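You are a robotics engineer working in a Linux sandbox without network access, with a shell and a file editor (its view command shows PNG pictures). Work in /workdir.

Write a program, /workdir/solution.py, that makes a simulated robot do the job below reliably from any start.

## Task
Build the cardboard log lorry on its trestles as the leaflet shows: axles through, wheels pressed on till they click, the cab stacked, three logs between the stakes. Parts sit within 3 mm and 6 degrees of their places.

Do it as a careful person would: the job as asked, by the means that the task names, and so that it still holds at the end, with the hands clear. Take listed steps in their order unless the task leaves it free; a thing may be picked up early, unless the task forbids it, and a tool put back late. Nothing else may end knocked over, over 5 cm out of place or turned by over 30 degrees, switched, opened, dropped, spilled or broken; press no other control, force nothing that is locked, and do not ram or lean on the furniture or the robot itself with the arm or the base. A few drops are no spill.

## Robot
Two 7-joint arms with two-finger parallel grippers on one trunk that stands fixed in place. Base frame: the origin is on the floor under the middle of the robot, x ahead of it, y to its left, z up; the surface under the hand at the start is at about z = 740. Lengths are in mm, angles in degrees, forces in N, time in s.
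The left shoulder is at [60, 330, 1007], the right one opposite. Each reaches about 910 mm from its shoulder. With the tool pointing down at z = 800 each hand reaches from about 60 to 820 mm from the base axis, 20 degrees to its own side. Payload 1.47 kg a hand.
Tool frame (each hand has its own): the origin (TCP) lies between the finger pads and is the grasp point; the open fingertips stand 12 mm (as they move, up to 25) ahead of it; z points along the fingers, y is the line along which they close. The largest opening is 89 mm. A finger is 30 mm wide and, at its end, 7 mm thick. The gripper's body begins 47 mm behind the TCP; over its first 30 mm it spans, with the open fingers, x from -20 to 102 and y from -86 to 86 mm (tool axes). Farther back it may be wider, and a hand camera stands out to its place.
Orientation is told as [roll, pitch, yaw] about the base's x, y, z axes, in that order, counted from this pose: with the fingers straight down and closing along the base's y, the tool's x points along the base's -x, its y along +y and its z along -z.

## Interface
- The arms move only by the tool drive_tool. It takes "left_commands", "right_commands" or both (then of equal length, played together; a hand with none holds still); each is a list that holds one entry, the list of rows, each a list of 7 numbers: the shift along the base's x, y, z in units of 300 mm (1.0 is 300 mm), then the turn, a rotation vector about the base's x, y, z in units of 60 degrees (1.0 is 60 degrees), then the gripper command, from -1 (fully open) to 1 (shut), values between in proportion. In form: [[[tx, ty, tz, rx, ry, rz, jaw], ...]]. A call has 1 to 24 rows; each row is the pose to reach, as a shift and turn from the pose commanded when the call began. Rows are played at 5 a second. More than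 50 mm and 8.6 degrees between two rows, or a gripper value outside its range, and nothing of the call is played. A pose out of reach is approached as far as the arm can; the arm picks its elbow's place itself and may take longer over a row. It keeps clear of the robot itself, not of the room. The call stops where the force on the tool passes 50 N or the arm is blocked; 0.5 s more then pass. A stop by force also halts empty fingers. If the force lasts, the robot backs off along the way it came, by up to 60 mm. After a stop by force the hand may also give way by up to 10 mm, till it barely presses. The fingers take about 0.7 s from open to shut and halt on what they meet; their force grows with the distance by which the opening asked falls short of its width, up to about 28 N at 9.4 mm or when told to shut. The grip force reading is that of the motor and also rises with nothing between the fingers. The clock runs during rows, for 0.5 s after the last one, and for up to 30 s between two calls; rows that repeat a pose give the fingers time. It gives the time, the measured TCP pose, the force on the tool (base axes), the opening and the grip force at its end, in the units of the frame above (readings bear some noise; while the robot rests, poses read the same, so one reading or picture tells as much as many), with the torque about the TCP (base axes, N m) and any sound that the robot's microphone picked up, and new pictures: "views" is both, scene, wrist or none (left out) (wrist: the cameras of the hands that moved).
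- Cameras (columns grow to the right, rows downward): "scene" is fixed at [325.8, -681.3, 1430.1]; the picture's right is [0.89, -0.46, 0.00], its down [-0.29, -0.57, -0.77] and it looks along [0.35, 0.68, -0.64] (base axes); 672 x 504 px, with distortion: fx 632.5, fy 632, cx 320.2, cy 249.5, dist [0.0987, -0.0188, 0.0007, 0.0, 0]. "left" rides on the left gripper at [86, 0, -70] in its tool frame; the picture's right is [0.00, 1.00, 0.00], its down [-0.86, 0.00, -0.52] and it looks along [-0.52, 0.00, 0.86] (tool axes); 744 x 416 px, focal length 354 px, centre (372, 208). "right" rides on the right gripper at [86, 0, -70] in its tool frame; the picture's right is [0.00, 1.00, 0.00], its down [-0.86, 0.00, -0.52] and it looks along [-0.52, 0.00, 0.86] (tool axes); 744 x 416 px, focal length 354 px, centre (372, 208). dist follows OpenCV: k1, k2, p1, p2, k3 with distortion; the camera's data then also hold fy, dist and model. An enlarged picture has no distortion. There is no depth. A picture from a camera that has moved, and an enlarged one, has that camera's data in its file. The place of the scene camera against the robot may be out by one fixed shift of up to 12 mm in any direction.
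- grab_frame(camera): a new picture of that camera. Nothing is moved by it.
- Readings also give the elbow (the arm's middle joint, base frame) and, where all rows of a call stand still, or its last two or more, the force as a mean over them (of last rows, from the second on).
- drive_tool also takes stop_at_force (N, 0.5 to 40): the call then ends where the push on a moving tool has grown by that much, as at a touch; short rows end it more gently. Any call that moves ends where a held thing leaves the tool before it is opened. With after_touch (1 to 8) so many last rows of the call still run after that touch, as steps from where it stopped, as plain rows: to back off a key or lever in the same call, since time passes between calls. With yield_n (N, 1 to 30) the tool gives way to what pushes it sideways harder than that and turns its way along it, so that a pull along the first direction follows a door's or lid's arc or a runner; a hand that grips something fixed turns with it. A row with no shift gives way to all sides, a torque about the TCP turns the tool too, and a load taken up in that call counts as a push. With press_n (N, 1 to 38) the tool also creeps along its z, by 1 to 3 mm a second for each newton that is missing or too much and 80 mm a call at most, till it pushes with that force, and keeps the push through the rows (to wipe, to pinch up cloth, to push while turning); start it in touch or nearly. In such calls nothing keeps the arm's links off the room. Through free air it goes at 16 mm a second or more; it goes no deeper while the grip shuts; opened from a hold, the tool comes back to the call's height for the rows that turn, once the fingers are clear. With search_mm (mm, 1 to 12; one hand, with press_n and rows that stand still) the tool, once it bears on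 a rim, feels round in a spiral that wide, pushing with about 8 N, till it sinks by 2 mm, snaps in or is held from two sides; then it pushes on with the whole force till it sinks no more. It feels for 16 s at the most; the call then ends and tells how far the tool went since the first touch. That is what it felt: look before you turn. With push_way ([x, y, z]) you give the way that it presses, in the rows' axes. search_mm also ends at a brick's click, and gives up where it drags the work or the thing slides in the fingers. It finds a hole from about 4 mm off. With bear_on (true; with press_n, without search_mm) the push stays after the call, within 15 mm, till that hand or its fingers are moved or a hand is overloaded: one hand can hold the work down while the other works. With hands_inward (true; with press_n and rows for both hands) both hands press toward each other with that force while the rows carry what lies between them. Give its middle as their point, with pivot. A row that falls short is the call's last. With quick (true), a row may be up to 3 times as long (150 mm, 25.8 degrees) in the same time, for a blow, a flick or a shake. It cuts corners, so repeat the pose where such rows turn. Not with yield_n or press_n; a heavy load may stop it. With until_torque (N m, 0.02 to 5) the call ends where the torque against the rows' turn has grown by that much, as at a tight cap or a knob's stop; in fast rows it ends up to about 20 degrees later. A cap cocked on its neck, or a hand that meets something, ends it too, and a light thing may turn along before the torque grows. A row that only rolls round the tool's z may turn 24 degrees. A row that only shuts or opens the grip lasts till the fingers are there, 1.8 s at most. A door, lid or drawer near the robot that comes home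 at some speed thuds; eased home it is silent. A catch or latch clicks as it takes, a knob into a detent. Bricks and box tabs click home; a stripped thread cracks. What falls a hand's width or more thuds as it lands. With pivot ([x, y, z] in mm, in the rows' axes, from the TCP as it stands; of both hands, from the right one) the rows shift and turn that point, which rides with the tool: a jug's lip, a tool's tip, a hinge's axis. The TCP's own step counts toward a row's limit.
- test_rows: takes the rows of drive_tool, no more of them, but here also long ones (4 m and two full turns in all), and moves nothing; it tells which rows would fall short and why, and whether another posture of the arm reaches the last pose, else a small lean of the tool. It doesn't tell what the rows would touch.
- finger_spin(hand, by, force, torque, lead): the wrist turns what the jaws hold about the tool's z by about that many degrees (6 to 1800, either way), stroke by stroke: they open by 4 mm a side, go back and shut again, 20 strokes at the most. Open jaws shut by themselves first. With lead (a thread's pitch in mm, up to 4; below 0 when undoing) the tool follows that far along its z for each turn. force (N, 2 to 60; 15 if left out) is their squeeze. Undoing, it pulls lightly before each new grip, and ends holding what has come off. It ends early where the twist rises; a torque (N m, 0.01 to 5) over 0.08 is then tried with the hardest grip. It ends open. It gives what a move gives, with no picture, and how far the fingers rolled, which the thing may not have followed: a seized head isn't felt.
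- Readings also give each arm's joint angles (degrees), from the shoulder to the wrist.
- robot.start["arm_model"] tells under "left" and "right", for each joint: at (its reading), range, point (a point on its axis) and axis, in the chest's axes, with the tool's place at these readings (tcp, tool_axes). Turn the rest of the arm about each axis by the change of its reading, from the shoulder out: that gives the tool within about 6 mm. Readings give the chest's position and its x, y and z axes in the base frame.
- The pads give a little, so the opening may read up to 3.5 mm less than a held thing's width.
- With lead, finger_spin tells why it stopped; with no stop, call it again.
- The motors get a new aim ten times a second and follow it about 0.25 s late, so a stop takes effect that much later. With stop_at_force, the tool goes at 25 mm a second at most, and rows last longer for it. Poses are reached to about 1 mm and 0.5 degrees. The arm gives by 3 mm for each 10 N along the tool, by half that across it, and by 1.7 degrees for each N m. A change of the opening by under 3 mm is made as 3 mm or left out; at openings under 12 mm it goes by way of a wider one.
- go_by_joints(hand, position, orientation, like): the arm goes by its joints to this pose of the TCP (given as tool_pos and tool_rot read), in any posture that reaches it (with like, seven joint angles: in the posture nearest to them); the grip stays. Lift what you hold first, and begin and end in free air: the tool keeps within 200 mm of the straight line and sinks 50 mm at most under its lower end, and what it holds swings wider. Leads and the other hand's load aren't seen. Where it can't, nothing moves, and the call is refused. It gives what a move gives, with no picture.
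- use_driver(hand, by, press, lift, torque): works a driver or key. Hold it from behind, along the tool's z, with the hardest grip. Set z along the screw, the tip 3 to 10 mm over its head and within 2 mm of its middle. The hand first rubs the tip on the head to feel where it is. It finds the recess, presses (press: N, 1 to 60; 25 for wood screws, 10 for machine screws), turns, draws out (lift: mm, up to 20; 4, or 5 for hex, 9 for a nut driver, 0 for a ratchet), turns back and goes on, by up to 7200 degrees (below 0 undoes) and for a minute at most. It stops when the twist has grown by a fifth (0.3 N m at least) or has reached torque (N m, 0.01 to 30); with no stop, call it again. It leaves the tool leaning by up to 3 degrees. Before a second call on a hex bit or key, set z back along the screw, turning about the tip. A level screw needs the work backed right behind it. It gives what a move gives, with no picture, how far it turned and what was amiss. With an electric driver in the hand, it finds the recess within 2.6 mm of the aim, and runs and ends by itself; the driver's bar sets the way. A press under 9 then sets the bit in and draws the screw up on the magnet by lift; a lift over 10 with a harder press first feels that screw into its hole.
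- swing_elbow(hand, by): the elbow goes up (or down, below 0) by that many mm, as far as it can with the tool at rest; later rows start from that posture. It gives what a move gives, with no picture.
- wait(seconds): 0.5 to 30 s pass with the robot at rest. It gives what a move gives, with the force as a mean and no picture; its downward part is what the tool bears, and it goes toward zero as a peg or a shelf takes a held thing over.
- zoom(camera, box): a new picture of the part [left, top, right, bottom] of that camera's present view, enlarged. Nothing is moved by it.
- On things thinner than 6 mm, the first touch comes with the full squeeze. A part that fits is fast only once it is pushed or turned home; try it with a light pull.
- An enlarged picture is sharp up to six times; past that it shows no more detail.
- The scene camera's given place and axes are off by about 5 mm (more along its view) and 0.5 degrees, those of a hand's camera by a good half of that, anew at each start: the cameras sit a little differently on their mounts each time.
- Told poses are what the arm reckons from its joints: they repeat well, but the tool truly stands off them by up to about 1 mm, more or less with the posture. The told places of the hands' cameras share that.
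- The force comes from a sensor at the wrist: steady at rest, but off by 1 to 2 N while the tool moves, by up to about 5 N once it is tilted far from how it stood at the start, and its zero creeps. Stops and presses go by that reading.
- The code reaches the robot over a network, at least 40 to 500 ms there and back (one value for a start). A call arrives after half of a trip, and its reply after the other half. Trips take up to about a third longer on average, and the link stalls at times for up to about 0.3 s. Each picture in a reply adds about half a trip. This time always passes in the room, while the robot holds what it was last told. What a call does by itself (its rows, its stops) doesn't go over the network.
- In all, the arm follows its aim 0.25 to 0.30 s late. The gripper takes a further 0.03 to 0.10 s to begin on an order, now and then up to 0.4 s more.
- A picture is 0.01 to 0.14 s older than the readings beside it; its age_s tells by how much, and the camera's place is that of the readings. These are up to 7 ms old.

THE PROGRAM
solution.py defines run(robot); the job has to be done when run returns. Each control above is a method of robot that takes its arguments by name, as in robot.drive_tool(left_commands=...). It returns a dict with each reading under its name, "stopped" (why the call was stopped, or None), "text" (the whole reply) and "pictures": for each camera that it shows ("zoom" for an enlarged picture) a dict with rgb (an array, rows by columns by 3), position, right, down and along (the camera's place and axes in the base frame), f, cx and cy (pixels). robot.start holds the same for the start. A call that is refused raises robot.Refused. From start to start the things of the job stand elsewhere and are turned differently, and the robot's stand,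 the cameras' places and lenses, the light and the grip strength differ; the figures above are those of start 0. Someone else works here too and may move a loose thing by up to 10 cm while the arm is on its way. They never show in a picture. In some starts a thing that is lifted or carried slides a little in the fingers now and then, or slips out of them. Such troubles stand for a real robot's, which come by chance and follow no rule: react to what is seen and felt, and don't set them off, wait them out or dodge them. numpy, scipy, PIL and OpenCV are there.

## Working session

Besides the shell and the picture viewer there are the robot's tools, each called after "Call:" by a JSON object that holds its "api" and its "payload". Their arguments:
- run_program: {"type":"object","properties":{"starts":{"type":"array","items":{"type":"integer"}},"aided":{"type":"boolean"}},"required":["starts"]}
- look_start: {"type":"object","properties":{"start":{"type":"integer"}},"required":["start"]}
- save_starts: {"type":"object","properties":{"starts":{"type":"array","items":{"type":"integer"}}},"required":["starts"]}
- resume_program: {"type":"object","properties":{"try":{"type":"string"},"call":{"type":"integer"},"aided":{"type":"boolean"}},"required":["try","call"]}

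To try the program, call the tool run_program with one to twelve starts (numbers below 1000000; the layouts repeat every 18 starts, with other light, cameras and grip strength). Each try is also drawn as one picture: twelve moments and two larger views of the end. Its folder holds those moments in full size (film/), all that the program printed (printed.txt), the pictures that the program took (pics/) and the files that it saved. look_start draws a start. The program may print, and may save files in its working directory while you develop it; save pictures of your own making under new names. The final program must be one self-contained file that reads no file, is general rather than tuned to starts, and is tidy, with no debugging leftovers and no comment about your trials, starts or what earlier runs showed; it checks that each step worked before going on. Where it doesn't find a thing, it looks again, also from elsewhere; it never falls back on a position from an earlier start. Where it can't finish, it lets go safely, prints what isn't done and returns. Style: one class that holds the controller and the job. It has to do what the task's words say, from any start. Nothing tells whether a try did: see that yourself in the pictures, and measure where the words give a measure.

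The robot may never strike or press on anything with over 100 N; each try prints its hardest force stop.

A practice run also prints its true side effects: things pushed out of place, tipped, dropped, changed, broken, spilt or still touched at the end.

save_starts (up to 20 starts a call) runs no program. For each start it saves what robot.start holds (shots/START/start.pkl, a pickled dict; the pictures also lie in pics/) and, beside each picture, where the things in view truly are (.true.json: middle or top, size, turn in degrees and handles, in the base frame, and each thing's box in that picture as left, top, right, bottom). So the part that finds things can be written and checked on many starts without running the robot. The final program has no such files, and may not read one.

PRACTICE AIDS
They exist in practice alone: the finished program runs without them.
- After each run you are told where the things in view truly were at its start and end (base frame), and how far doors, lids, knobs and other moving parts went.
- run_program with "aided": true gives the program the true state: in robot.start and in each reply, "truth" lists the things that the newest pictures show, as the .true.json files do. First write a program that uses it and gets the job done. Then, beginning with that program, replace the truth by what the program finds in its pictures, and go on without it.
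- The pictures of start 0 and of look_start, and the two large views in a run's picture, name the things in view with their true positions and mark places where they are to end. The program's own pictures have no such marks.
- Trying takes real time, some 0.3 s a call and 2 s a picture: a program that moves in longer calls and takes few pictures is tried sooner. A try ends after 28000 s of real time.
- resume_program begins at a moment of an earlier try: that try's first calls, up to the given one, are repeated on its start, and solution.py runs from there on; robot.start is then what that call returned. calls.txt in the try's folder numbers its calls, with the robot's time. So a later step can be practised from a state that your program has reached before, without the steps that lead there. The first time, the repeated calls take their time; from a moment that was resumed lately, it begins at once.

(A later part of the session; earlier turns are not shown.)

Call:
{"api": "run_program", "payload": {"starts": [70,71,72,73,74,75,76,77,78,79,80,81]}}

```text
start 70: the program ran to its end; ended at 559 s after 441 calls; force stops 0; side effects: none; picture: runs/046_start70/film.png
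truly, at the start (base frame, mm): wheel axle middle [559.0, 97.0, 770.0], turned -91.0 degrees; wheel axle middle [634.0, 97.0, 770.0], turned -91.0 degrees; bonnet middle [696.0, -367.0, 758.0], turned 124.0 degrees; window block middle [397.0, -356.0, 758.0], turned 6.0 degrees; cab roof middle [469.0, -375.0, 760.0], turned -90.0 degrees; stake middle [487.0, -230.0, 773.0], turned -90.0 degrees; stake middle [487.0, -274.0, 773.0], turned -90.0 degrees; stake middle [443.0, -230.0, 773.0], turned -90.0 degrees; stake middle [443.0, -274.0, 773.0], turned -90.0 degrees; log middle [467.0, 195.0, 761.0], turned -90.0 degrees; log middle [467.0, 130.0, 761.0], turned -90.0 degrees; log middle [467.0, 65.0, 761.0], turned -90.0 degrees; wheel middle [559.0, -264.0, 770.0], turned 110.0 degrees; wheel middle [634.0, -264.0, 770.0], turned 110.0 degrees; lorry chassis middle [564.0, -105.0, 803.0], turned -90.0 degrees; lorry board middle [539.0, -105.0, 763.0], turned -90.0 degrees
truly, at the end (base frame, mm): wheel axle middle [626.0, -106.0, 771.0], turned 0.0 degrees; wheel axle middle [502.0, -105.0, 771.0], turned 0.0 degrees; bonnet middle [500.0, -104.0, 804.0], turned -90.0 degrees; window block middle [511.0, -105.0, 825.0], turned 90.0 degrees; cab roof middle [511.0, -105.0, 839.0], turned -90.0 degrees; stake middle [567.0, -81.0, 807.0], turned -82.0 degrees; stake middle [568.0, -130.0, 807.0], turned -83.0 degrees; stake middle [635.0, -81.0, 807.0], turned -82.0 degrees; stake middle [636.0, -130.0, 807.0], turned -89.0 degrees; log middle [602.0, -106.0, 819.0], turned -90.0 degrees; log middle [602.0, -95.0, 802.0], turned -90.0 degrees; log middle [602.0, -117.0, 802.0], turned -90.0 degrees; wheel middle [501.0, -145.0, 771.0], turned 0.0 degrees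; wheel middle [625.0, -145.0, 771.0], turned 0.0 degrees; lorry chassis middle [564.0, -105.0, 803.0], turned -90.0 degrees; lorry board middle [539.0, -105.0, 763.0], turned -90.0 degrees
The lorry is built.

start 71: the program ran to its end; ended at 584 s after 455 calls; force stops 0; side effects: none; picture: runs/046_start71/film.png
truly, at the start (base frame, mm): wheel axle middle [609.0, 147.0, 770.0], turned -90.0 degrees; wheel axle middle [684.0, 147.0, 770.0], turned -90.0 degrees; bonnet middle [650.0, -276.0, 759.0], turned -5.0 degrees; window block middle [452.0, -365.0, 758.0], turned -179.0 degrees; cab roof middle [519.0, -325.0, 760.0], turned -90.0 degrees; stake middle [537.0, -180.0, 773.0], turned -90.0 degrees; stake middle [537.0, -224.0, 773.0], turned -90.0 degrees; stake middle [493.0, -180.0, 773.0], turned -90.0 degrees; stake middle [493.0, -224.0, 773.0], turned -90.0 degrees; log middle [517.0, 245.0, 761.0], turned -90.0 degrees; log middle [517.0, 180.0, 761.0], turned -90.0 degrees; log middle [517.0, 115.0, 761.0], turned -90.0 degrees; wheel middle [609.0, -214.0, 770.0], turned 61.0 degrees; wheel middle [684.0, -214.0, 770.0], turned 61.0 degrees; lorry chassis middle [614.0, -55.0, 803.0], turned -90.0 degrees; lorry board middle [589.0, -55.0, 763.0], turned -90.0 degrees
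truly, at the end (base frame, mm): wheel axle middle [676.0, -56.0, 771.0], turned -1.0 degrees; wheel axle middle [552.0, -55.0, 771.0], turned 179.0 degrees; bonnet middle [550.0, -54.0, 804.0], turned -91.0 degrees; window block middle [562.0, -54.0, 825.0], turned -90.0 degrees; cab roof middle [562.0, -54.0, 839.0], turned -91.0 degrees; stake middle [618.0, -31.0, 807.0], turned -105.0 degrees; stake middle [617.0, -81.0, 807.0], turned -91.0 degrees; stake middle [686.0, -32.0, 807.0], turned -81.0 degrees; stake middle [685.0, -81.0, 807.0], turned -86.0 degrees; log middle [652.0, -56.0, 819.0], turned -90.0 degrees; log middle [652.0, -44.0, 802.0], turned -90.0 degrees; log middle [652.0, -68.0, 802.0], turned -90.0 degrees; wheel middle [551.0, -94.0, 771.0], turned 179.0 degrees; wheel middle [675.0, -96.0, 771.0], turned 179.0 degrees; lorry chassis middle [614.0, -55.0, 803.0], turned -91.0 degrees; lorry board middle [589.0, -55.0, 763.0], turned -90.0 degrees
The lorry is built.

start 72: the program ran to its end; ended at 708 s after 456 calls; force stops 0; side effects: none; picture: runs/046_start72/film.png
truly, at the start (base frame, mm): wheel axle middle [609.0, 197.0, 770.0], turned -94.0 degrees; wheel axle middle [684.0, 197.0, 770.0], turned -94.0 degrees; bonnet middle [706.0, -105.0, 759.0], turned 8.0 degrees; window block middle [656.0, -265.0, 758.0], turned 147.0 degrees; cab roof middle [519.0, -275.0, 760.0], turned -90.0 degrees; stake middle [537.0, -130.0, 773.0], turned -90.0 degrees; stake middle [537.0, -174.0, 773.0], turned -90.0 degrees; stake middle [493.0, -130.0, 773.0], turned -90.0 degrees; stake middle [493.0, -174.0, 773.0], turned -90.0 degrees; log middle [517.0, 295.0, 761.0], turned -90.0 degrees; log middle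 [517.0, 230.0, 761.0], turned -90.0 degrees; log middle [517.0, 165.0, 761.0], turned -90.0 degrees; wheel middle [609.0, -164.0, 770.0], turned 160.0 degrees; wheel middle [684.0, -164.0, 770.0], turned 160.0 degrees; lorry chassis middle [614.0, -5.0, 803.0], turned -90.0 degrees; lorry board middle [589.0, -5.0, 763.0], turned -90.0 degrees
truly, at the end (base frame, mm): wheel axle middle [676.0, -5.0, 771.0], turned 1.0 degrees; bonnet middle [550.0, -5.0, 804.0], turned -89.0 degrees; window block middle [562.0, -5.0, 825.0], turned 91.0 degrees; cab roof middle [562.0, -5.0, 839.0], turned -89.0 degrees; stake middle [618.0, 20.0, 807.0], turned -79.0 degrees; stake middle [686.0, 20.0, 807.0], turned -78.0 degrees; stake middle [618.0, -28.0, 807.0], turned -89.0 degrees; stake middle [686.0, -28.0, 807.0], turned -80.0 degrees; log middle [652.0, -4.0, 819.0], turned -90.0 degrees; log middle [652.0, 7.0, 802.0], turned -90.0 degrees; log middle [652.0, -15.0, 802.0], turned -90.0 degrees; wheel middle [552.0, -45.0, 771.0], turned -179.0 degrees; wheel middle [676.0, -44.0, 771.0], turned 1.0 degrees; lorry chassis middle [614.0, -5.0, 803.0], turned -89.0 degrees; lorry board middle [589.0, -5.0, 763.0], turned -90.0 degrees
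The lorry is built.

start 73: the program ran to its end; ended at 789 s after 475 calls; force stops 0; side effects: none; picture: runs/046_start73/film.png
truly, at the start (base frame, mm): wheel axle middle [509.0, 147.0, 770.0], turned -94.0 degrees; wheel axle middle [584.0, 147.0, 770.0], turned -94.0 degrees; bonnet middle [625.0, -147.0, 759.0], turned 154.0 degrees; window block middle [575.0, -321.0, 758.0], turned 89.0 degrees; cab roof middle [419.0, -325.0, 760.0], turned -90.0 degrees; stake middle [437.0, -180.0, 773.0], turned -90.0 degrees; stake middle [437.0, -224.0, 773.0], turned -90.0 degrees; stake middle [393.0, -180.0, 773.0], turned -90.0 degrees; stake middle [393.0, -224.0, 773.0], turned -90.0 degrees; log middle [417.0, 245.0, 761.0], turned -90.0 degrees; log middle [417.0, 180.0, 761.0], turned -90.0 degrees; log middle [417.0, 115.0, 761.0], turned -90.0 degrees; wheel middle [509.0, -214.0, 770.0], turned 164.0 degrees; wheel middle [584.0, -214.0, 770.0], turned 164.0 degrees; lorry chassis middle [514.0, -55.0, 803.0], turned -90.0 degrees; lorry board middle [489.0, -55.0, 763.0], turned -90.0 degrees
truly, at the end (base frame, mm): wheel axle middle [576.0, -56.0, 771.0], turned 0.0 degrees; wheel axle middle [452.0, -55.0, 771.0], turned 180.0 degrees; bonnet middle [450.0, -55.0, 804.0], turned -91.0 degrees; window block middle [462.0, -55.0, 825.0], turned 89.0 degrees; cab roof middle [461.0, -55.0, 839.0], turned -90.0 degrees; stake middle [518.0, -31.0, 807.0], turned -86.0 degrees; stake middle [586.0, -31.0, 807.0], turned -80.0 degrees; stake middle [517.0, -80.0, 807.0], turned -80.0 degrees; stake middle [585.0, -81.0, 807.0], turned -79.0 degrees; log middle [552.0, -44.0, 802.0], turned -90.0 degrees; log middle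 [552.0, -67.0, 802.0], turned -90.0 degrees; log middle [552.0, -55.0, 819.0], turned -90.0 degrees; wheel middle [451.0, -95.0, 771.0], turned 0.0 degrees; wheel middle [575.0, -95.0, 771.0], turned 180.0 degrees; lorry chassis middle [514.0, -55.0, 803.0], turned -90.0 degrees; lorry board middle [489.0, -55.0, 763.0], turned -90.0 degrees
The lorry is built.

start 74: the program ran to its end; ended at 622 s after 453 calls; force stops 0; side effects: none; picture: runs/046_start74/film.png
truly, at the start (base frame, mm): wheel axle middle [559.0, 197.0, 770.0], turned -90.0 degrees; wheel axle middle [634.0, 197.0, 770.0], turned -90.0 degrees; bonnet middle [591.0, -91.0, 759.0], turned -68.0 degrees; window block middle [383.0, -213.0, 756.0], turned -94.0 degrees; cab roof middle [469.0, -275.0, 760.0], turned -90.0 degrees; stake middle [487.0, -130.0, 773.0], turned -90.0 degrees; stake middle [487.0, -174.0, 773.0], turned -90.0 degrees; stake middle [443.0, -130.0, 773.0], turned -90.0 degrees; stake middle [443.0, -174.0, 773.0], turned -90.0 degrees; log middle [467.0, 295.0, 761.0], turned -90.0 degrees; log middle [467.0, 230.0, 761.0], turned -90.0 degrees; log middle [467.0, 165.0, 761.0], turned -90.0 degrees; wheel middle [559.0, -164.0, 770.0], turned 44.0 degrees; wheel middle [634.0, -164.0, 770.0], turned 44.0 degrees; lorry chassis middle [564.0, -5.0, 803.0], turned -90.0 degrees; lorry board middle [539.0, -5.0, 763.0], turned -90.0 degrees
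truly, at the end (base frame, mm): wheel axle middle [626.0, -7.0, 771.0], turned -180.0 degrees; wheel axle middle [502.0, -7.0, 771.0], turned 180.0 degrees; bonnet middle [500.0, -7.0, 804.0], turned -90.0 degrees; window block middle [512.0, -6.0, 825.0], turned -91.0 degrees; cab roof middle [512.0, -6.0, 839.0], turned -90.0 degrees; stake middle [568.0, 17.0, 807.0], turned -81.0 degrees; stake middle [636.0, 17.0, 807.0], turned -81.0 degrees; stake middle [568.0, -30.0, 807.0], turned -90.0 degrees; stake middle [636.0, -30.0, 807.0], turned -87.0 degrees; log middle [602.0, -7.0, 820.0], turned -90.0 degrees; log middle [603.0, 3.0, 802.0], turned -90.0 degrees; log middle [602.0, -17.0, 802.0], turned -90.0 degrees; wheel middle [502.0, -46.0, 771.0], turned 0.0 degrees; wheel middle [626.0, -46.0, 771.0], turned 0.0 degrees; lorry chassis middle [564.0, -6.0, 803.0], turned -90.0 degrees; lorry board middle [539.0, -6.0, 763.0], turned -90.0 degrees
The lorry is built.

start 75: the program ran to its end; ended at 694 s after 468 calls; force stops 0; side effects: none; picture: runs/046_start75/film.png
truly, at the start (base frame, mm): wheel axle middle [509.0, 147.0, 770.0], turned -93.0 degrees; wheel axle middle [584.0, 147.0, 770.0], turned -93.0 degrees; bonnet middle [552.0, -144.0, 759.0], turned 59.0 degrees; window block middle [610.0, -270.0, 758.0], turned 113.0 degrees; cab roof middle [419.0, -325.0, 760.0], turned -90.0 degrees; stake middle [437.0, -180.0, 773.0], turned -90.0 degrees; stake middle [437.0, -224.0, 773.0], turned -90.0 degrees; stake middle [393.0, -180.0, 773.0], turned -90.0 degrees; stake middle [393.0, -224.0, 773.0], turned -90.0 degrees; log middle [417.0, 245.0, 761.0], turned -90.0 degrees; log middle [417.0, 180.0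, 761.0], turned -90.0 degrees; log middle [417.0, 115.0, 761.0], turned -90.0 degrees; wheel middle [509.0, -214.0, 770.0], turned 158.0 degrees; wheel middle [584.0, -214.0, 770.0], turned 158.0 degrees; lorry chassis middle [514.0, -55.0, 803.0], turned -90.0 degrees; lorry board middle [489.0, -55.0, 763.0], turned -90.0 degrees
truly, at the end (base frame, mm): wheel axle middle [576.0, -54.0, 771.0], turned 0.0 degrees; wheel axle middle [452.0, -55.0, 771.0], turned -180.0 degrees; bonnet middle [450.0, -54.0, 804.0], turned -90.0 degrees; window block middle [462.0, -54.0, 825.0], turned 90.0 degrees; cab roof middle [462.0, -54.0, 839.0], turned -90.0 degrees; stake middle [518.0, -30.0, 807.0], turned -80.0 degrees; stake middle [586.0, -31.0, 807.0], turned -78.0 degrees; stake middle [518.0, -78.0, 807.0], turned -88.0 degrees; stake middle [586.0, -78.0, 807.0], turned -80.0 degrees; log middle [552.0, -54.0, 819.0], turned -90.0 degrees; log middle [552.0, -44.0, 802.0], turned -90.0 degrees; log middle [553.0, -65.0, 802.0], turned -90.0 degrees; wheel middle [452.0, -94.0, 771.0], turned 0.0 degrees; wheel middle [576.0, -94.0, 771.0], turned -180.0 degrees; lorry chassis middle [514.0, -54.0, 803.0], turned -90.0 degrees; lorry board middle [489.0, -55.0, 763.0], turned -90.0 degrees
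The lorry is built.

start 76: the program ran to its end; ended at 649 s after 450 calls; force stops 0; side effects: none; picture: runs/046_start76/film.png
truly, at the start (base frame, mm): wheel axle middle [609.0, 197.0, 770.0], turned -94.0 degrees; wheel axle middle [684.0, 197.0, 770.0], turned -94.0 degrees; bonnet middle [738.0, -233.0, 759.0], turned 109.0 degrees; window block middle [589.0, -275.0, 758.0], turned -90.0 degrees; cab roof middle [519.0, -275.0, 760.0], turned -90.0 degrees; stake middle [537.0, -130.0, 773.0], turned -90.0 degrees; stake middle [537.0, -174.0, 773.0], turned -90.0 degrees; stake middle [493.0, -130.0, 773.0], turned -90.0 degrees; stake middle [493.0, -174.0, 773.0], turned -90.0 degrees; log middle [517.0, 295.0, 761.0], turned -90.0 degrees; log middle [517.0, 230.0, 761.0], turned -90.0 degrees; log middle [517.0, 165.0, 761.0], turned -90.0 degrees; wheel middle [609.0, -164.0, 770.0], turned 150.0 degrees; wheel middle [684.0, -164.0, 770.0], turned 150.0 degrees; lorry chassis middle [614.0, -5.0, 803.0], turned -90.0 degrees; lorry board middle [589.0, -5.0, 763.0], turned -90.0 degrees
truly, at the end (base frame, mm): wheel axle middle [676.0, -4.0, 771.0], turned 0.0 degrees; wheel axle middle [552.0, -5.0, 771.0], turned 0.0 degrees; bonnet middle [550.0, -4.0, 804.0], turned -91.0 degrees; window block middle [561.0, -4.0, 825.0], turned -91.0 degrees; cab roof middle [561.0, -4.0, 839.0], turned -90.0 degrees; stake middle [617.0, 19.0, 807.0], turned -82.0 degrees; stake middle [617.0, -28.0, 807.0], turned -110.0 degrees; stake middle [685.0, 19.0, 807.0], turned -44.0 degrees; stake middle [686.0, -29.0, 807.0], turned -85.0 degrees; log middle [652.0, -5.0, 820.0], turned -90.0 degrees; log middle [652.0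, 5.0, 802.0], turned -90.0 degrees; log middle [651.0, -16.0, 802.0], turned -90.0 degrees; wheel middle [551.0, -44.0, 771.0], turned 0.0 degrees; wheel middle [675.0, -44.0, 771.0], turned 0.0 degrees; lorry chassis middle [614.0, -4.0, 803.0], turned -90.0 degrees; lorry board middle [589.0, -5.0, 763.0], turned -90.0 degrees
The lorry is built.

start 77: the program ran to its end; ended at 550 s after 437 calls; force stops 0; side effects: none; picture: runs/046_start77/film.png
truly, at the start (base frame, mm): wheel axle middle [659.0, 197.0, 770.0], turned -92.0 degrees; wheel axle middle [734.0, 197.0, 770.0], turned -92.0 degrees; bonnet middle [757.0, -247.0, 759.0], turned -132.0 degrees; window block middle [500.0, -246.0, 758.0], turned 41.0 degrees; cab roof middle [569.0, -275.0, 760.0], turned -90.0 degrees; stake middle [587.0, -130.0, 773.0], turned -90.0 degrees; stake middle [587.0, -174.0, 773.0], turned -90.0 degrees; stake middle [543.0, -130.0, 773.0], turned -90.0 degrees; stake middle [543.0, -174.0, 773.0], turned -90.0 degrees; log middle [567.0, 295.0, 761.0], turned -90.0 degrees; log middle [567.0, 230.0, 761.0], turned -90.0 degrees; log middle [567.0, 165.0, 761.0], turned -90.0 degrees; wheel middle [659.0, -164.0, 770.0], turned 105.0 degrees; wheel middle [734.0, -164.0, 770.0], turned 105.0 degrees; lorry chassis middle [664.0, -5.0, 803.0], turned -90.0 degrees; lorry board middle [639.0, -5.0, 763.0], turned -90.0 degrees
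truly, at the end (base frame, mm): wheel axle middle [726.0, -5.0, 771.0], turned 0.0 degrees; wheel axle middle [602.0, -5.0, 771.0], turned -180.0 degrees; bonnet middle [599.0, -5.0, 804.0], turned -90.0 degrees; window block middle [611.0, -5.0, 825.0], turned 90.0 degrees; cab roof middle [612.0, -5.0, 839.0], turned -90.0 degrees; stake middle [667.0, 20.0, 807.0], turned -74.0 degrees; stake middle [668.0, -30.0, 807.0], turned -84.0 degrees; stake middle [736.0, 20.0, 807.0], turned -90.0 degrees; stake middle [736.0, -29.0, 807.0], turned -85.0 degrees; log middle [702.0, -5.0, 819.0], turned -90.0 degrees; log middle [701.0, 6.0, 803.0], turned -90.0 degrees; log middle [702.0, -16.0, 802.0], turned -90.0 degrees; wheel middle [602.0, -44.0, 771.0], turned -180.0 degrees; wheel middle [726.0, -44.0, 771.0], turned -180.0 degrees; lorry chassis middle [664.0, -4.0, 803.0], turned -90.0 degrees; lorry board middle [639.0, -5.0, 763.0], turned -90.0 degrees
The lorry is built.

start 78: the program ran to its end; ended at 670 s after 443 calls; force stops 0; side effects: none; picture: runs/046_start78/film.png
truly, at the start (base frame, mm): wheel axle middle [559.0, 197.0, 770.0], turned -93.0 degrees; wheel axle middle [634.0, 197.0, 770.0], turned -93.0 degrees; bonnet middle [695.0, -232.0, 758.0], turned -83.0 degrees; window block middle [593.0, -236.0, 758.0], turned -39.0 degrees; cab roof middle [469.0, -275.0, 760.0], turned -90.0 degrees; stake middle [487.0, -130.0, 773.0], turned -90.0 degrees; stake middle [487.0, -174.0, 773.0], turned -90.0 degrees; stake middle [443.0, -130.0, 773.0], turned -90.0 degrees; stake middle [443.0, -174.0, 773.0], turned -90.0 degrees; log middle [467.0, 295.0, 761.0], turned -90.0 degrees; log middle [467.0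, 230.0, 761.0], turned -90.0 degrees; log middle [467.0, 165.0, 761.0], turned -90.0 degrees; wheel middle [559.0, -164.0, 770.0], turned 155.0 degrees; wheel middle [634.0, -164.0, 770.0], turned 155.0 degrees; lorry chassis middle [564.0, -5.0, 803.0], turned -90.0 degrees; lorry board middle [539.0, -5.0, 763.0], turned -90.0 degrees
truly, at the end (base frame, mm): wheel axle middle [626.0, -5.0, 771.0], turned 0.0 degrees; wheel axle middle [502.0, -5.0, 771.0], turned 180.0 degrees; bonnet middle [500.0, -4.0, 804.0], turned -90.0 degrees; window block middle [512.0, -4.0, 825.0], turned -90.0 degrees; cab roof middle [512.0, -4.0, 839.0], turned -91.0 degrees; stake middle [568.0, 20.0, 807.0], turned -82.0 degrees; stake middle [636.0, 20.0, 807.0], turned -81.0 degrees; stake middle [568.0, -30.0, 807.0], turned -90.0 degrees; stake middle [636.0, -31.0, 807.0], turned -81.0 degrees; log middle [603.0, -5.0, 818.0], turned -90.0 degrees; log middle [603.0, 7.0, 802.0], turned -90.0 degrees; log middle [602.0, -17.0, 802.0], turned -90.0 degrees; wheel middle [502.0, -44.0, 771.0], turned 0.0 degrees; wheel middle [626.0, -44.0, 771.0], turned 180.0 degrees; lorry chassis middle [564.0, -5.0, 803.0], turned -90.0 degrees; lorry board middle [539.0, -5.0, 763.0], turned -90.0 degrees
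The lorry is built.

start 79: the program ran to its end; ended at 632 s after 470 calls; force stops 0; side effects: none; picture: runs/046_start79/film.png
truly, at the start (base frame, mm): wheel axle middle [559.0, 247.0, 770.0], turned -93.0 degrees; wheel axle middle [634.0, 247.0, 770.0], turned -93.0 degrees; bonnet middle [596.0, -179.0, 759.0], turned 159.0 degrees; window block middle [639.0, -62.0, 758.0], turned -169.0 degrees; cab roof middle [469.0, -225.0, 760.0], turned -90.0 degrees; stake middle [487.0, -80.0, 773.0], turned -90.0 degrees; stake middle [487.0, -124.0, 773.0], turned -90.0 degrees; stake middle [443.0, -80.0, 773.0], turned -90.0 degrees; stake middle [443.0, -124.0, 773.0], turned -90.0 degrees; log middle [467.0, 345.0, 761.0], turned -90.0 degrees; log middle [467.0, 280.0, 761.0], turned -90.0 degrees; log middle [467.0, 215.0, 761.0], turned -90.0 degrees; wheel middle [559.0, -114.0, 770.0], turned 145.0 degrees; wheel middle [634.0, -114.0, 770.0], turned 145.0 degrees; lorry chassis middle [564.0, 45.0, 803.0], turned -90.0 degrees; lorry board middle [539.0, 45.0, 763.0], turned -90.0 degrees
truly, at the end (base frame, mm): wheel axle middle [626.0, 44.0, 771.0], turned 180.0 degrees; wheel axle middle [502.0, 45.0, 771.0], turned 180.0 degrees; bonnet middle [500.0, 45.0, 804.0], turned -90.0 degrees; window block middle [512.0, 45.0, 825.0], turned 89.0 degrees; cab roof middle [512.0, 45.0, 839.0], turned -91.0 degrees; stake middle [568.0, 69.0, 807.0], turned -84.0 degrees; stake middle [636.0, 68.0, 807.0], turned -73.0 degrees; stake middle [567.0, 19.0, 807.0], turned -91.0 degrees; stake middle [635.0, 19.0, 807.0], turned -91.0 degrees; log middle [602.0, 44.0, 819.0], turned -90.0 degrees; log middle [601.0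, 55.0, 802.0], turned -90.0 degrees; log middle [602.0, 32.0, 803.0], turned -90.0 degrees; wheel middle [501.0, 6.0, 771.0], turned 0.0 degrees; wheel middle [625.0, 5.0, 771.0], turned 180.0 degrees; lorry chassis middle [564.0, 45.0, 803.0], turned -90.0 degrees; lorry board middle [539.0, 45.0, 763.0], turned -90.0 degrees
The lorry is built.

start 80: the program ran to its end; ended at 706 s after 450 calls; force stops 0; side effects: none; picture: runs/046_start80/film.png
truly, at the start (base frame, mm): wheel axle middle [559.0, 247.0, 770.0], turned -91.0 degrees; wheel axle middle [634.0, 247.0, 770.0], turned -91.0 degrees; bonnet middle [647.0, -54.0, 759.0], turned -71.0 degrees; window block middle [397.0, -229.0, 758.0], turned 82.0 degrees; cab roof middle [469.0, -225.0, 760.0], turned -90.0 degrees; stake middle [487.0, -80.0, 773.0], turned -90.0 degrees; stake middle [487.0, -124.0, 773.0], turned -90.0 degrees; stake middle [443.0, -80.0, 773.0], turned -90.0 degrees; stake middle [443.0, -124.0, 773.0], turned -90.0 degrees; log middle [467.0, 345.0, 761.0], turned -90.0 degrees; log middle [467.0, 280.0, 761.0], turned -90.0 degrees; log middle [467.0, 215.0, 761.0], turned -90.0 degrees; wheel middle [559.0, -114.0, 770.0], turned 97.0 degrees; wheel middle [634.0, -114.0, 770.0], turned 97.0 degrees; lorry chassis middle [564.0, 45.0, 803.0], turned -90.0 degrees; lorry board middle [539.0, 45.0, 763.0], turned -90.0 degrees
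truly, at the end (base frame, mm): wheel axle middle [625.0, 45.0, 771.0], turned 0.0 degrees; wheel axle middle [501.0, 45.0, 771.0], turned 180.0 degrees; bonnet middle [499.0, 45.0, 804.0], turned -90.0 degrees; window block middle [511.0, 45.0, 825.0], turned 90.0 degrees; cab roof middle [511.0, 45.0, 839.0], turned -90.0 degrees; stake middle [567.0, 69.0, 807.0], turned -82.0 degrees; stake middle [635.0, 69.0, 807.0], turned -79.0 degrees; stake middle [567.0, 21.0, 807.0], turned -91.0 degrees; stake middle [635.0, 21.0, 807.0], turned -89.0 degrees; log middle [602.0, 45.0, 819.0], turned -90.0 degrees; log middle [601.0, 56.0, 802.0], turned -90.0 degrees; log middle [602.0, 34.0, 802.0], turned -90.0 degrees; wheel middle [501.0, 6.0, 771.0], turned 180.0 degrees; wheel middle [625.0, 5.0, 771.0], turned 180.0 degrees; lorry chassis middle [563.0, 45.0, 803.0], turned -90.0 degrees; lorry board middle [539.0, 45.0, 763.0], turned -90.0 degrees
The lorry is built.

start 81: the program ran to its end; ended at 512 s after 282 calls; force stops 0; side effects: none; picture: runs/046_start81/film.png
truly, at the start (base frame, mm): wheel axle middle [609.0, 197.0, 770.0], turned -91.0 degrees; wheel axle middle [684.0, 197.0, 770.0], turned -91.0 degrees; bonnet middle [680.0, -94.0, 759.0], turned 154.0 degrees; window block middle [460.0, -33.0, 758.0], turned 83.0 degrees; cab roof middle [519.0, -275.0, 760.0], turned -90.0 degrees; stake middle [537.0, -130.0, 773.0], turned -90.0 degrees; stake middle [537.0, -174.0, 773.0], turned -90.0 degrees; stake middle [493.0, -130.0, 773.0], turned -90.0 degrees; stake middle [493.0, -174.0, 773.0], turned -90.0 degrees; log middle [517.0, 295.0, 761.0], turned -90.0 degrees; log middle [517.0, 230.0, 761.0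], turned -90.0 degrees; log middle [517.0, 165.0, 761.0], turned -90.0 degrees; wheel middle [609.0, -164.0, 770.0], turned 78.0 degrees; wheel middle [684.0, -164.0, 770.0], turned 78.0 degrees; lorry chassis middle [614.0, -5.0, 803.0], turned -90.0 degrees; lorry board middle [589.0, -5.0, 763.0], turned -90.0 degrees
truly, at the end (base frame, mm): wheel axle middle [676.0, -6.0, 771.0], turned 179.0 degrees; wheel axle middle [552.0, -4.0, 771.0], turned 179.0 degrees; bonnet middle [550.0, -4.0, 804.0], turned -90.0 degrees; window block middle [562.0, -4.0, 825.0], turned 90.0 degrees; cab roof middle [540.0, -192.0, 774.0], turned -95.0 degrees; stake middle [537.0, -130.0, 773.0], turned -90.0 degrees; stake middle [537.0, -172.0, 773.0], turned -90.0 degrees; stake middle [493.0, -174.0, 773.0], turned -90.0 degrees; log middle [517.0, 295.0, 761.0], turned -90.0 degrees; log middle [517.0, 230.0, 761.0], turned -90.0 degrees; log middle [517.0, 165.0, 761.0], turned -90.0 degrees; wheel middle [675.0, -45.0, 771.0], turned 179.0 degrees; lorry chassis middle [614.0, -5.0, 803.0], turned -91.0 degrees; lorry board middle [589.0, -5.0, 763.0], turned -90.0 degrees
Stopped: no roof was found
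Not done: roof, stake 1, stake 2, stake 3, stake 4, log 1, log 2, log 3
```

View /workdir/runs/046_start81/film.png

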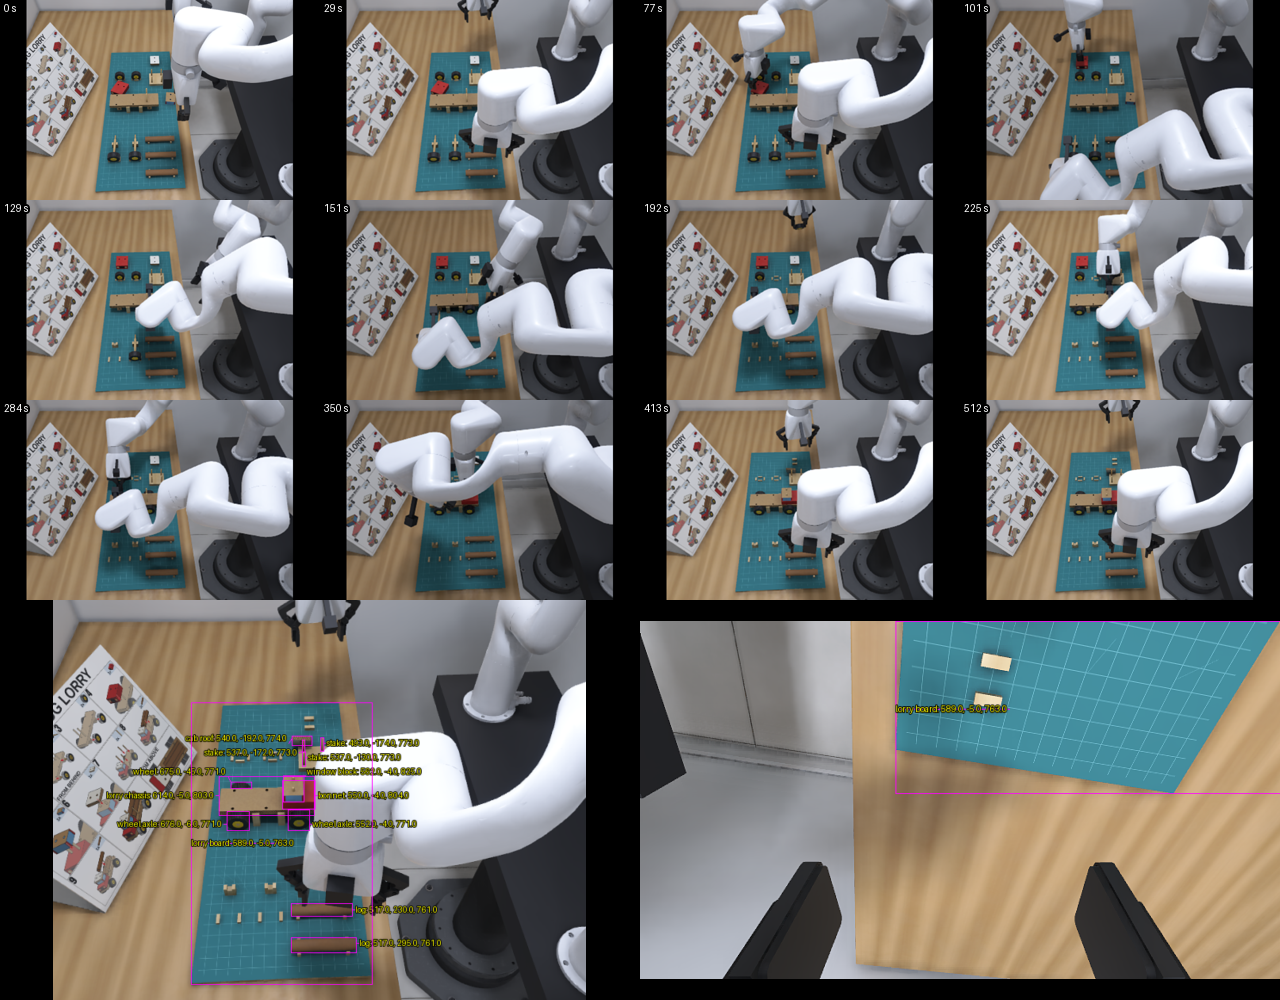

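```bash
cd /workdir/runs/046_start81; ls; ls pics | wc -l; ls pics | tail -50 | tr '\n' ' '; tail -75 calls.txt | cut -c1-150
```

```text
calls.txt
film
film.png
pics
printed.txt
solution.py
170
249_right.json 249_right.png 250_zoom.json 250_zoom.png 251_zoom.json 251_zoom.png 259_left.json 259_left.png 260_right.json 260_right.png 261_zoom.json 261_zoom.png 262_zoom.json 262_zoom.png 264_right.json 264_right.png 265_zoom.json 265_zoom.png 276_right.json 276_right.png 278_right.json 278_right.png 281_right.json 281_right.png 283_right.json 283_right.png 288_right.json 288_right.png 290_right.json 290_right.png 292_right.json 292_right.png 294_right.json 294_right.png 299_left.json 299_left.png 301_left.json 301_left.png 303_left.json 303_left.png 305_left.json 305_left.png 311_right.json 311_right.png 313_right.json 313_right.png 315_right.json 315_right.png 317_right.json 317_right.png 208 336.1 s zoom
209 337.6 s drive_tool
210 339.2 s drive_tool
211 340.8 s drive_tool
212 342.5 s drive_tool
213 344.8 s drive_tool
214 350.1 s drive_tool
215 350.2 s grab_frame
216 350.5 s grab_frame
217 350.9 s zoom
218 351.0 s zoom
219 352.4 s drive_tool
220 353.2 s drive_tool
221 354.1 s drive_tool
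222 356.1 s drive_tool
223 357.9 s drive_tool
224 359.3 s drive_tool
225 361.0 s drive_tool
226 361.1 s grab_frame
227 361.4 s grab_frame
228 361.8 s zoom
229 361.9 s zoom
230 365.4 s drive_tool
231 365.5 s grab_frame
232 365.8 s zoom
233 367.2 s drive_tool
234 368.8 s drive_tool
235 370.4 s drive_tool
236 372.1 s drive_tool
237 374.4 s drive_tool
238 375.5 s drive_tool
239 376.9 s drive_tool
240 382.0 s drive_tool
241 384.2 s drive_tool
242 384.3 s grab_frame
243 387.2 s drive_tool
244 387.4 s grab_frame
245 390.4 s drive_tool
246 390.6 s grab_frame
247 393.4 s drive_tool
248 393.5 s grab_frame
249 407.3 s drive_tool
250 412.8 s drive_tool
251 414.7 s drive_tool
252 414.8 s grab_frame
253 417.7 s drive_tool
254 417.8 s grab_frame
255 421.4 s drive_tool
256 421.6 s grab_frame
257 424.7 s drive_tool
258 424.8 s grab_frame
259 443.6 s drive_tool
260 446.1 s go_by_joints
261 448.1 s drive_tool
262 448.2 s grab_frame
263 451.3 s drive_tool
264 451.5 s grab_frame
265 454.6 s drive_tool
266 454.6 s grab_frame
267 457.6 s drive_tool
268 457.7 s grab_frame
269 473.9 s drive_tool
270 474.7 s drive_tool
271 476.1 s go_by_joints
272 478.8 s drive_tool
273 478.9 s grab_frame
274 482.1 s drive_tool
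275 482.2 s grab_frame
276 485.2 s drive_tool
277 485.3 s grab_frame
278 488.6 s drive_tool
279 488.7 s grab_frame
280 505.1 s drive_tool
281 510.6 s drive_tool
282 512.0 s go_by_joints
```

```bash
cd /workdir/runs/046_start81/pics; python - <<'EOF'
import cv2, numpy as np
n = ['265_zoom','276_right','278_right','281_right','283_right','290_right']
ims = [cv2.resize(cv2.imread(f+'.png'), (744,416)) for f in n]
cv2.imwrite('/workdir/dev/m.jpg', np.vstack([np.hstack(ims[k:k+2]) for k in (0,2,4)]), [1, 88])
EOF
```

```text
(no output)
```

View /workdir/dev/m.jpg

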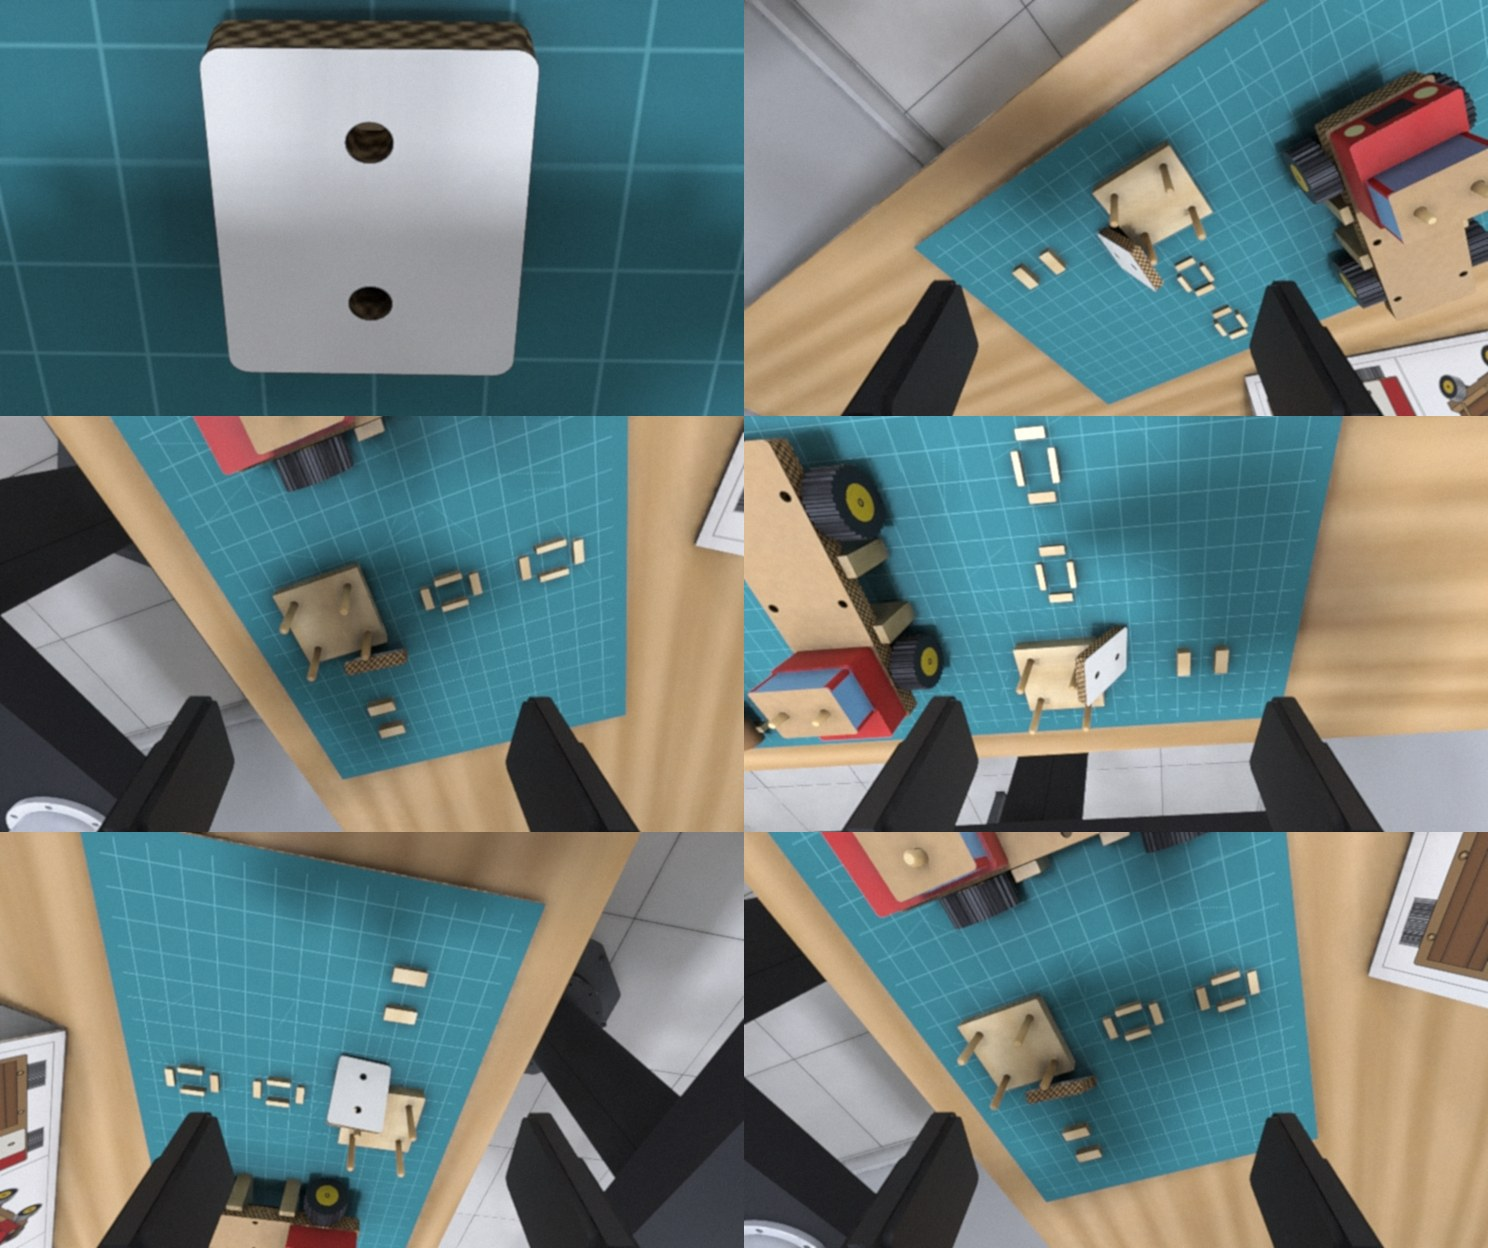

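```bash
cd /workdir/dev; mkdir -p bak46; cp a_geom.py b_kit.py c_ctrl.py d_job.py bak46/; cp ../solution.py bak46/solution_final.py; python mk.py; cat x_drop.py; cat t_stock.py | head -60
```

```text
1925 lines

import random as _random
_D = SimpleNamespace(armed=None, done=set(), truth={}, n=0, seat=None)
_insert0 = LorryBuilder.insert
def _ins(self, hand, seat):
    if seat.name not in _D.done and any(k in seat.name for k in _DROP):
        _D.done.add(seat.name); _D.armed = hand
    return _insert0(self, hand, seat)
LorryBuilder.insert = _ins
_move0 = LorryBuilder.move
def _mv(self, hand, *stops, pace=40.0, **o):
    if _D.armed == hand and self.load[hand]:
        _D.armed = None
        rows = self.path(hand, stops, 12)
        rng = _random.Random(int(_S.t * 10))
        k = min(max(1, int(len(rows) * rng.uniform(*_RANGE))), len(rows))
        for j in range(0, k, 24):
            if not self.drive({hand: rows[j:min(j + 24, k)]}): return False
        gap = self.gap[hand]
        log('DROP', self.load[hand].part.kind, (self.tool(hand) @ inv(self.load[hand].grasp))[:3, 3], k, len(rows))
        self.gap[hand] = self.load[hand].width + 8
        self.drive({hand: [rows[min(k, len(rows) - 1)], rows[min(k + 1, len(rows) - 1)], rows[min(k + 2, len(rows) - 1)]]})
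        self.grip(hand, gap)
    return _move0(self, hand, *stops, pace=pace, **o)
LorryBuilder.move = _mv
_getattr0 = _Proxy.__getattr__
def _ga(self, name):
    f = _getattr0(self, name)
    if name != 'grab_frame': return f
    def g(**k):
        r = f(**k)
        tr = r.get('truth') or []
        if isinstance(tr, dict): tr = [t for v in tr.values() for t in (v['things'] if isinstance(v, dict) else v)]
        for t in tr:
            if isinstance(t, dict) and 'centre' in t: _D.truth[(t['name'], tuple(t['centre']))] = t
        return r
    return g
_Proxy.__getattr__ = _ga
_look_round0 = LorryBuilder.look_round
def _lr(self, *a):
    _D.truth = {}
    return _look_round0(self, *a)
LorryBuilder.look_round = _lr
_stock0 = LorryBuilder.take_stock
def _stock(self, views):
    miss = [k for k in KIT if self.missing(k)]
    if self.chassis is not None and miss:
        _D.n += 1
        W = self.world[views[0].hand]
        names = {'bonnet': 'bonnet', 'window block': 'window', 'cab roof': 'roof', 'log': 'log', 'wheel axle': 'axle', 'wheel': 'wheel', 'stake': 'stake'}
        truth = [(names[t['name']], apply(inv(W), t['centre']), t['yaw'], t.get('tilt')) for t in _D.truth.values() if t['name'] in names]
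        new = [t for t in truth if t[0] in miss and not any(p.kind == t[0] and norm(apply(p.pose, middle_of(p.kind) - 39 * Y * (p.kind == 'axle')) - t[1]) < 7 for p in self.parts)]
        log('TRUE', miss, [(k, p.round().tolist(), y, ti) for k, p, y, ti in new])
        vs = [SimpleNamespace(**{**v.__dict__, 'rgb': v.rgb.astype(np.uint8)}) for v in views]
        _pickle.dump((vs, miss, new, self.chassis, self.parts, self.holders, self.world), open(f'stock{_D.n:02d}.pkl', 'wb'))
    return _stock0(self, views)
LorryBuilder.take_stock = _stock
_inst0 = LorryBuilder.install
def _inst2(self, seat):
    try:
        if seat.kind == 'wheel' and seat.axle.part is None: return
        return _inst0(self, seat)
    except RuntimeError as e:
        if str(e) == 'stop': raise
        log('FAILED', e)
        for hand in SIDE:
            if self.load[hand]: self.put_back(hand)
        if self.missing(seat.kind): KIT[seat.kind] -= 1
LorryBuilder.install = _inst2
import pickle, sys, glob, time
from multiprocessing import Pool
exec(open(sys.argv[1]).read()); exec(open('b_kit.py').read())
def one(f):
    vs, miss, new, chassis, parts, holders, world = pickle.load(open(f, 'rb'))
    for v in vs: v.rgb = v.rgb.astype(np.float32)
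    things = [s for p in [chassis] + parts if p.state != 'held' for s in part_boxes(p.kind, p.pose)]
    out = []
    for kind in miss:
        t = time.process_time()
        n = KIT[kind] - sum(p.kind == kind for p in parts)
        got = find(vs, kind, n, things, things + holders)
        tr = [t_[1] for t_ in new if t_[0] == kind]
        errs = [min([norm(apply(g, centre_of(kind)) - p) for p in tr], default=999) for g in got]
        out.append((f[8:], kind, len(tr), [round(float(e)) for e in errs], round(time.process_time() - t)))
    return out
if __name__ == '__main__':
    cv2.setNumThreads(1)
    fs = sorted(sum((glob.glob('../runs/' + g) for g in sys.argv[3:]), []))
    res = sum(Pool().map(one, fs, 1), [])
    pickle.dump(res, open(sys.argv[2], 'wb'))
    print(len(res), 'good', sum(any(e < 9 for e in r[3]) for r in res), 'false', sum(any(e >= 9 for e in r[3]) for r in res), 'none', sum(r[2] > 0 and not r[3] for r in res), 'max t', max(r[4] for r in res))
```

Call:
{"api": "run_program", "payload": {"starts": [81]}}

```text
start 81: the program ran to its end; ended at 677 s after 479 calls; force stops 0; side effects: none; picture: runs/047_start81/film.png
truly, at the start (base frame, mm): wheel axle middle [609.0, 197.0, 770.0], turned -91.0 degrees; wheel axle middle [684.0, 197.0, 770.0], turned -91.0 degrees; bonnet middle [680.0, -94.0, 759.0], turned 154.0 degrees; window block middle [460.0, -33.0, 758.0], turned 83.0 degrees; cab roof middle [519.0, -275.0, 760.0], turned -90.0 degrees; stake middle [537.0, -130.0, 773.0], turned -90.0 degrees; stake middle [537.0, -174.0, 773.0], turned -90.0 degrees; stake middle [493.0, -130.0, 773.0], turned -90.0 degrees; stake middle [493.0, -174.0, 773.0], turned -90.0 degrees; log middle [517.0, 295.0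, 761.0], turned -90.0 degrees; log middle [517.0, 230.0, 761.0], turned -90.0 degrees; log middle [517.0, 165.0, 761.0], turned -90.0 degrees; wheel middle [609.0, -164.0, 770.0], turned 78.0 degrees; wheel middle [684.0, -164.0, 770.0], turned 78.0 degrees; lorry chassis middle [614.0, -5.0, 803.0], turned -90.0 degrees; lorry board middle [589.0, -5.0, 763.0], turned -90.0 degrees
truly, at the end (base frame, mm): wheel axle middle [676.0, -6.0, 771.0], turned 180.0 degrees; wheel axle middle [552.0, -4.0, 771.0], turned 180.0 degrees; bonnet middle [549.0, -4.0, 804.0], turned -90.0 degrees; window block middle [561.0, -4.0, 825.0], turned 90.0 degrees; cab roof middle [561.0, -4.0, 839.0], turned -90.0 degrees; stake middle [618.0, 19.0, 807.0], turned -81.0 degrees; stake middle [617.0, -28.0, 807.0], turned -80.0 degrees; stake middle [686.0, 19.0, 807.0], turned -77.0 degrees; stake middle [685.0, -29.0, 807.0], turned -80.0 degrees; log middle [651.0, -5.0, 820.0], turned -90.0 degrees; log middle [651.0, 5.0, 803.0], turned -90.0 degrees; log middle [651.0, -15.0, 802.0], turned -90.0 degrees; wheel middle [551.0, -44.0, 771.0], turned -1.0 degrees; wheel middle [675.0, -45.0, 771.0], turned 0.0 degrees; lorry chassis middle [614.0, -5.0, 803.0], turned -90.0 degrees; lorry board middle [589.0, -5.0, 763.0], turned -90.0 degrees
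The lorry is built.
```

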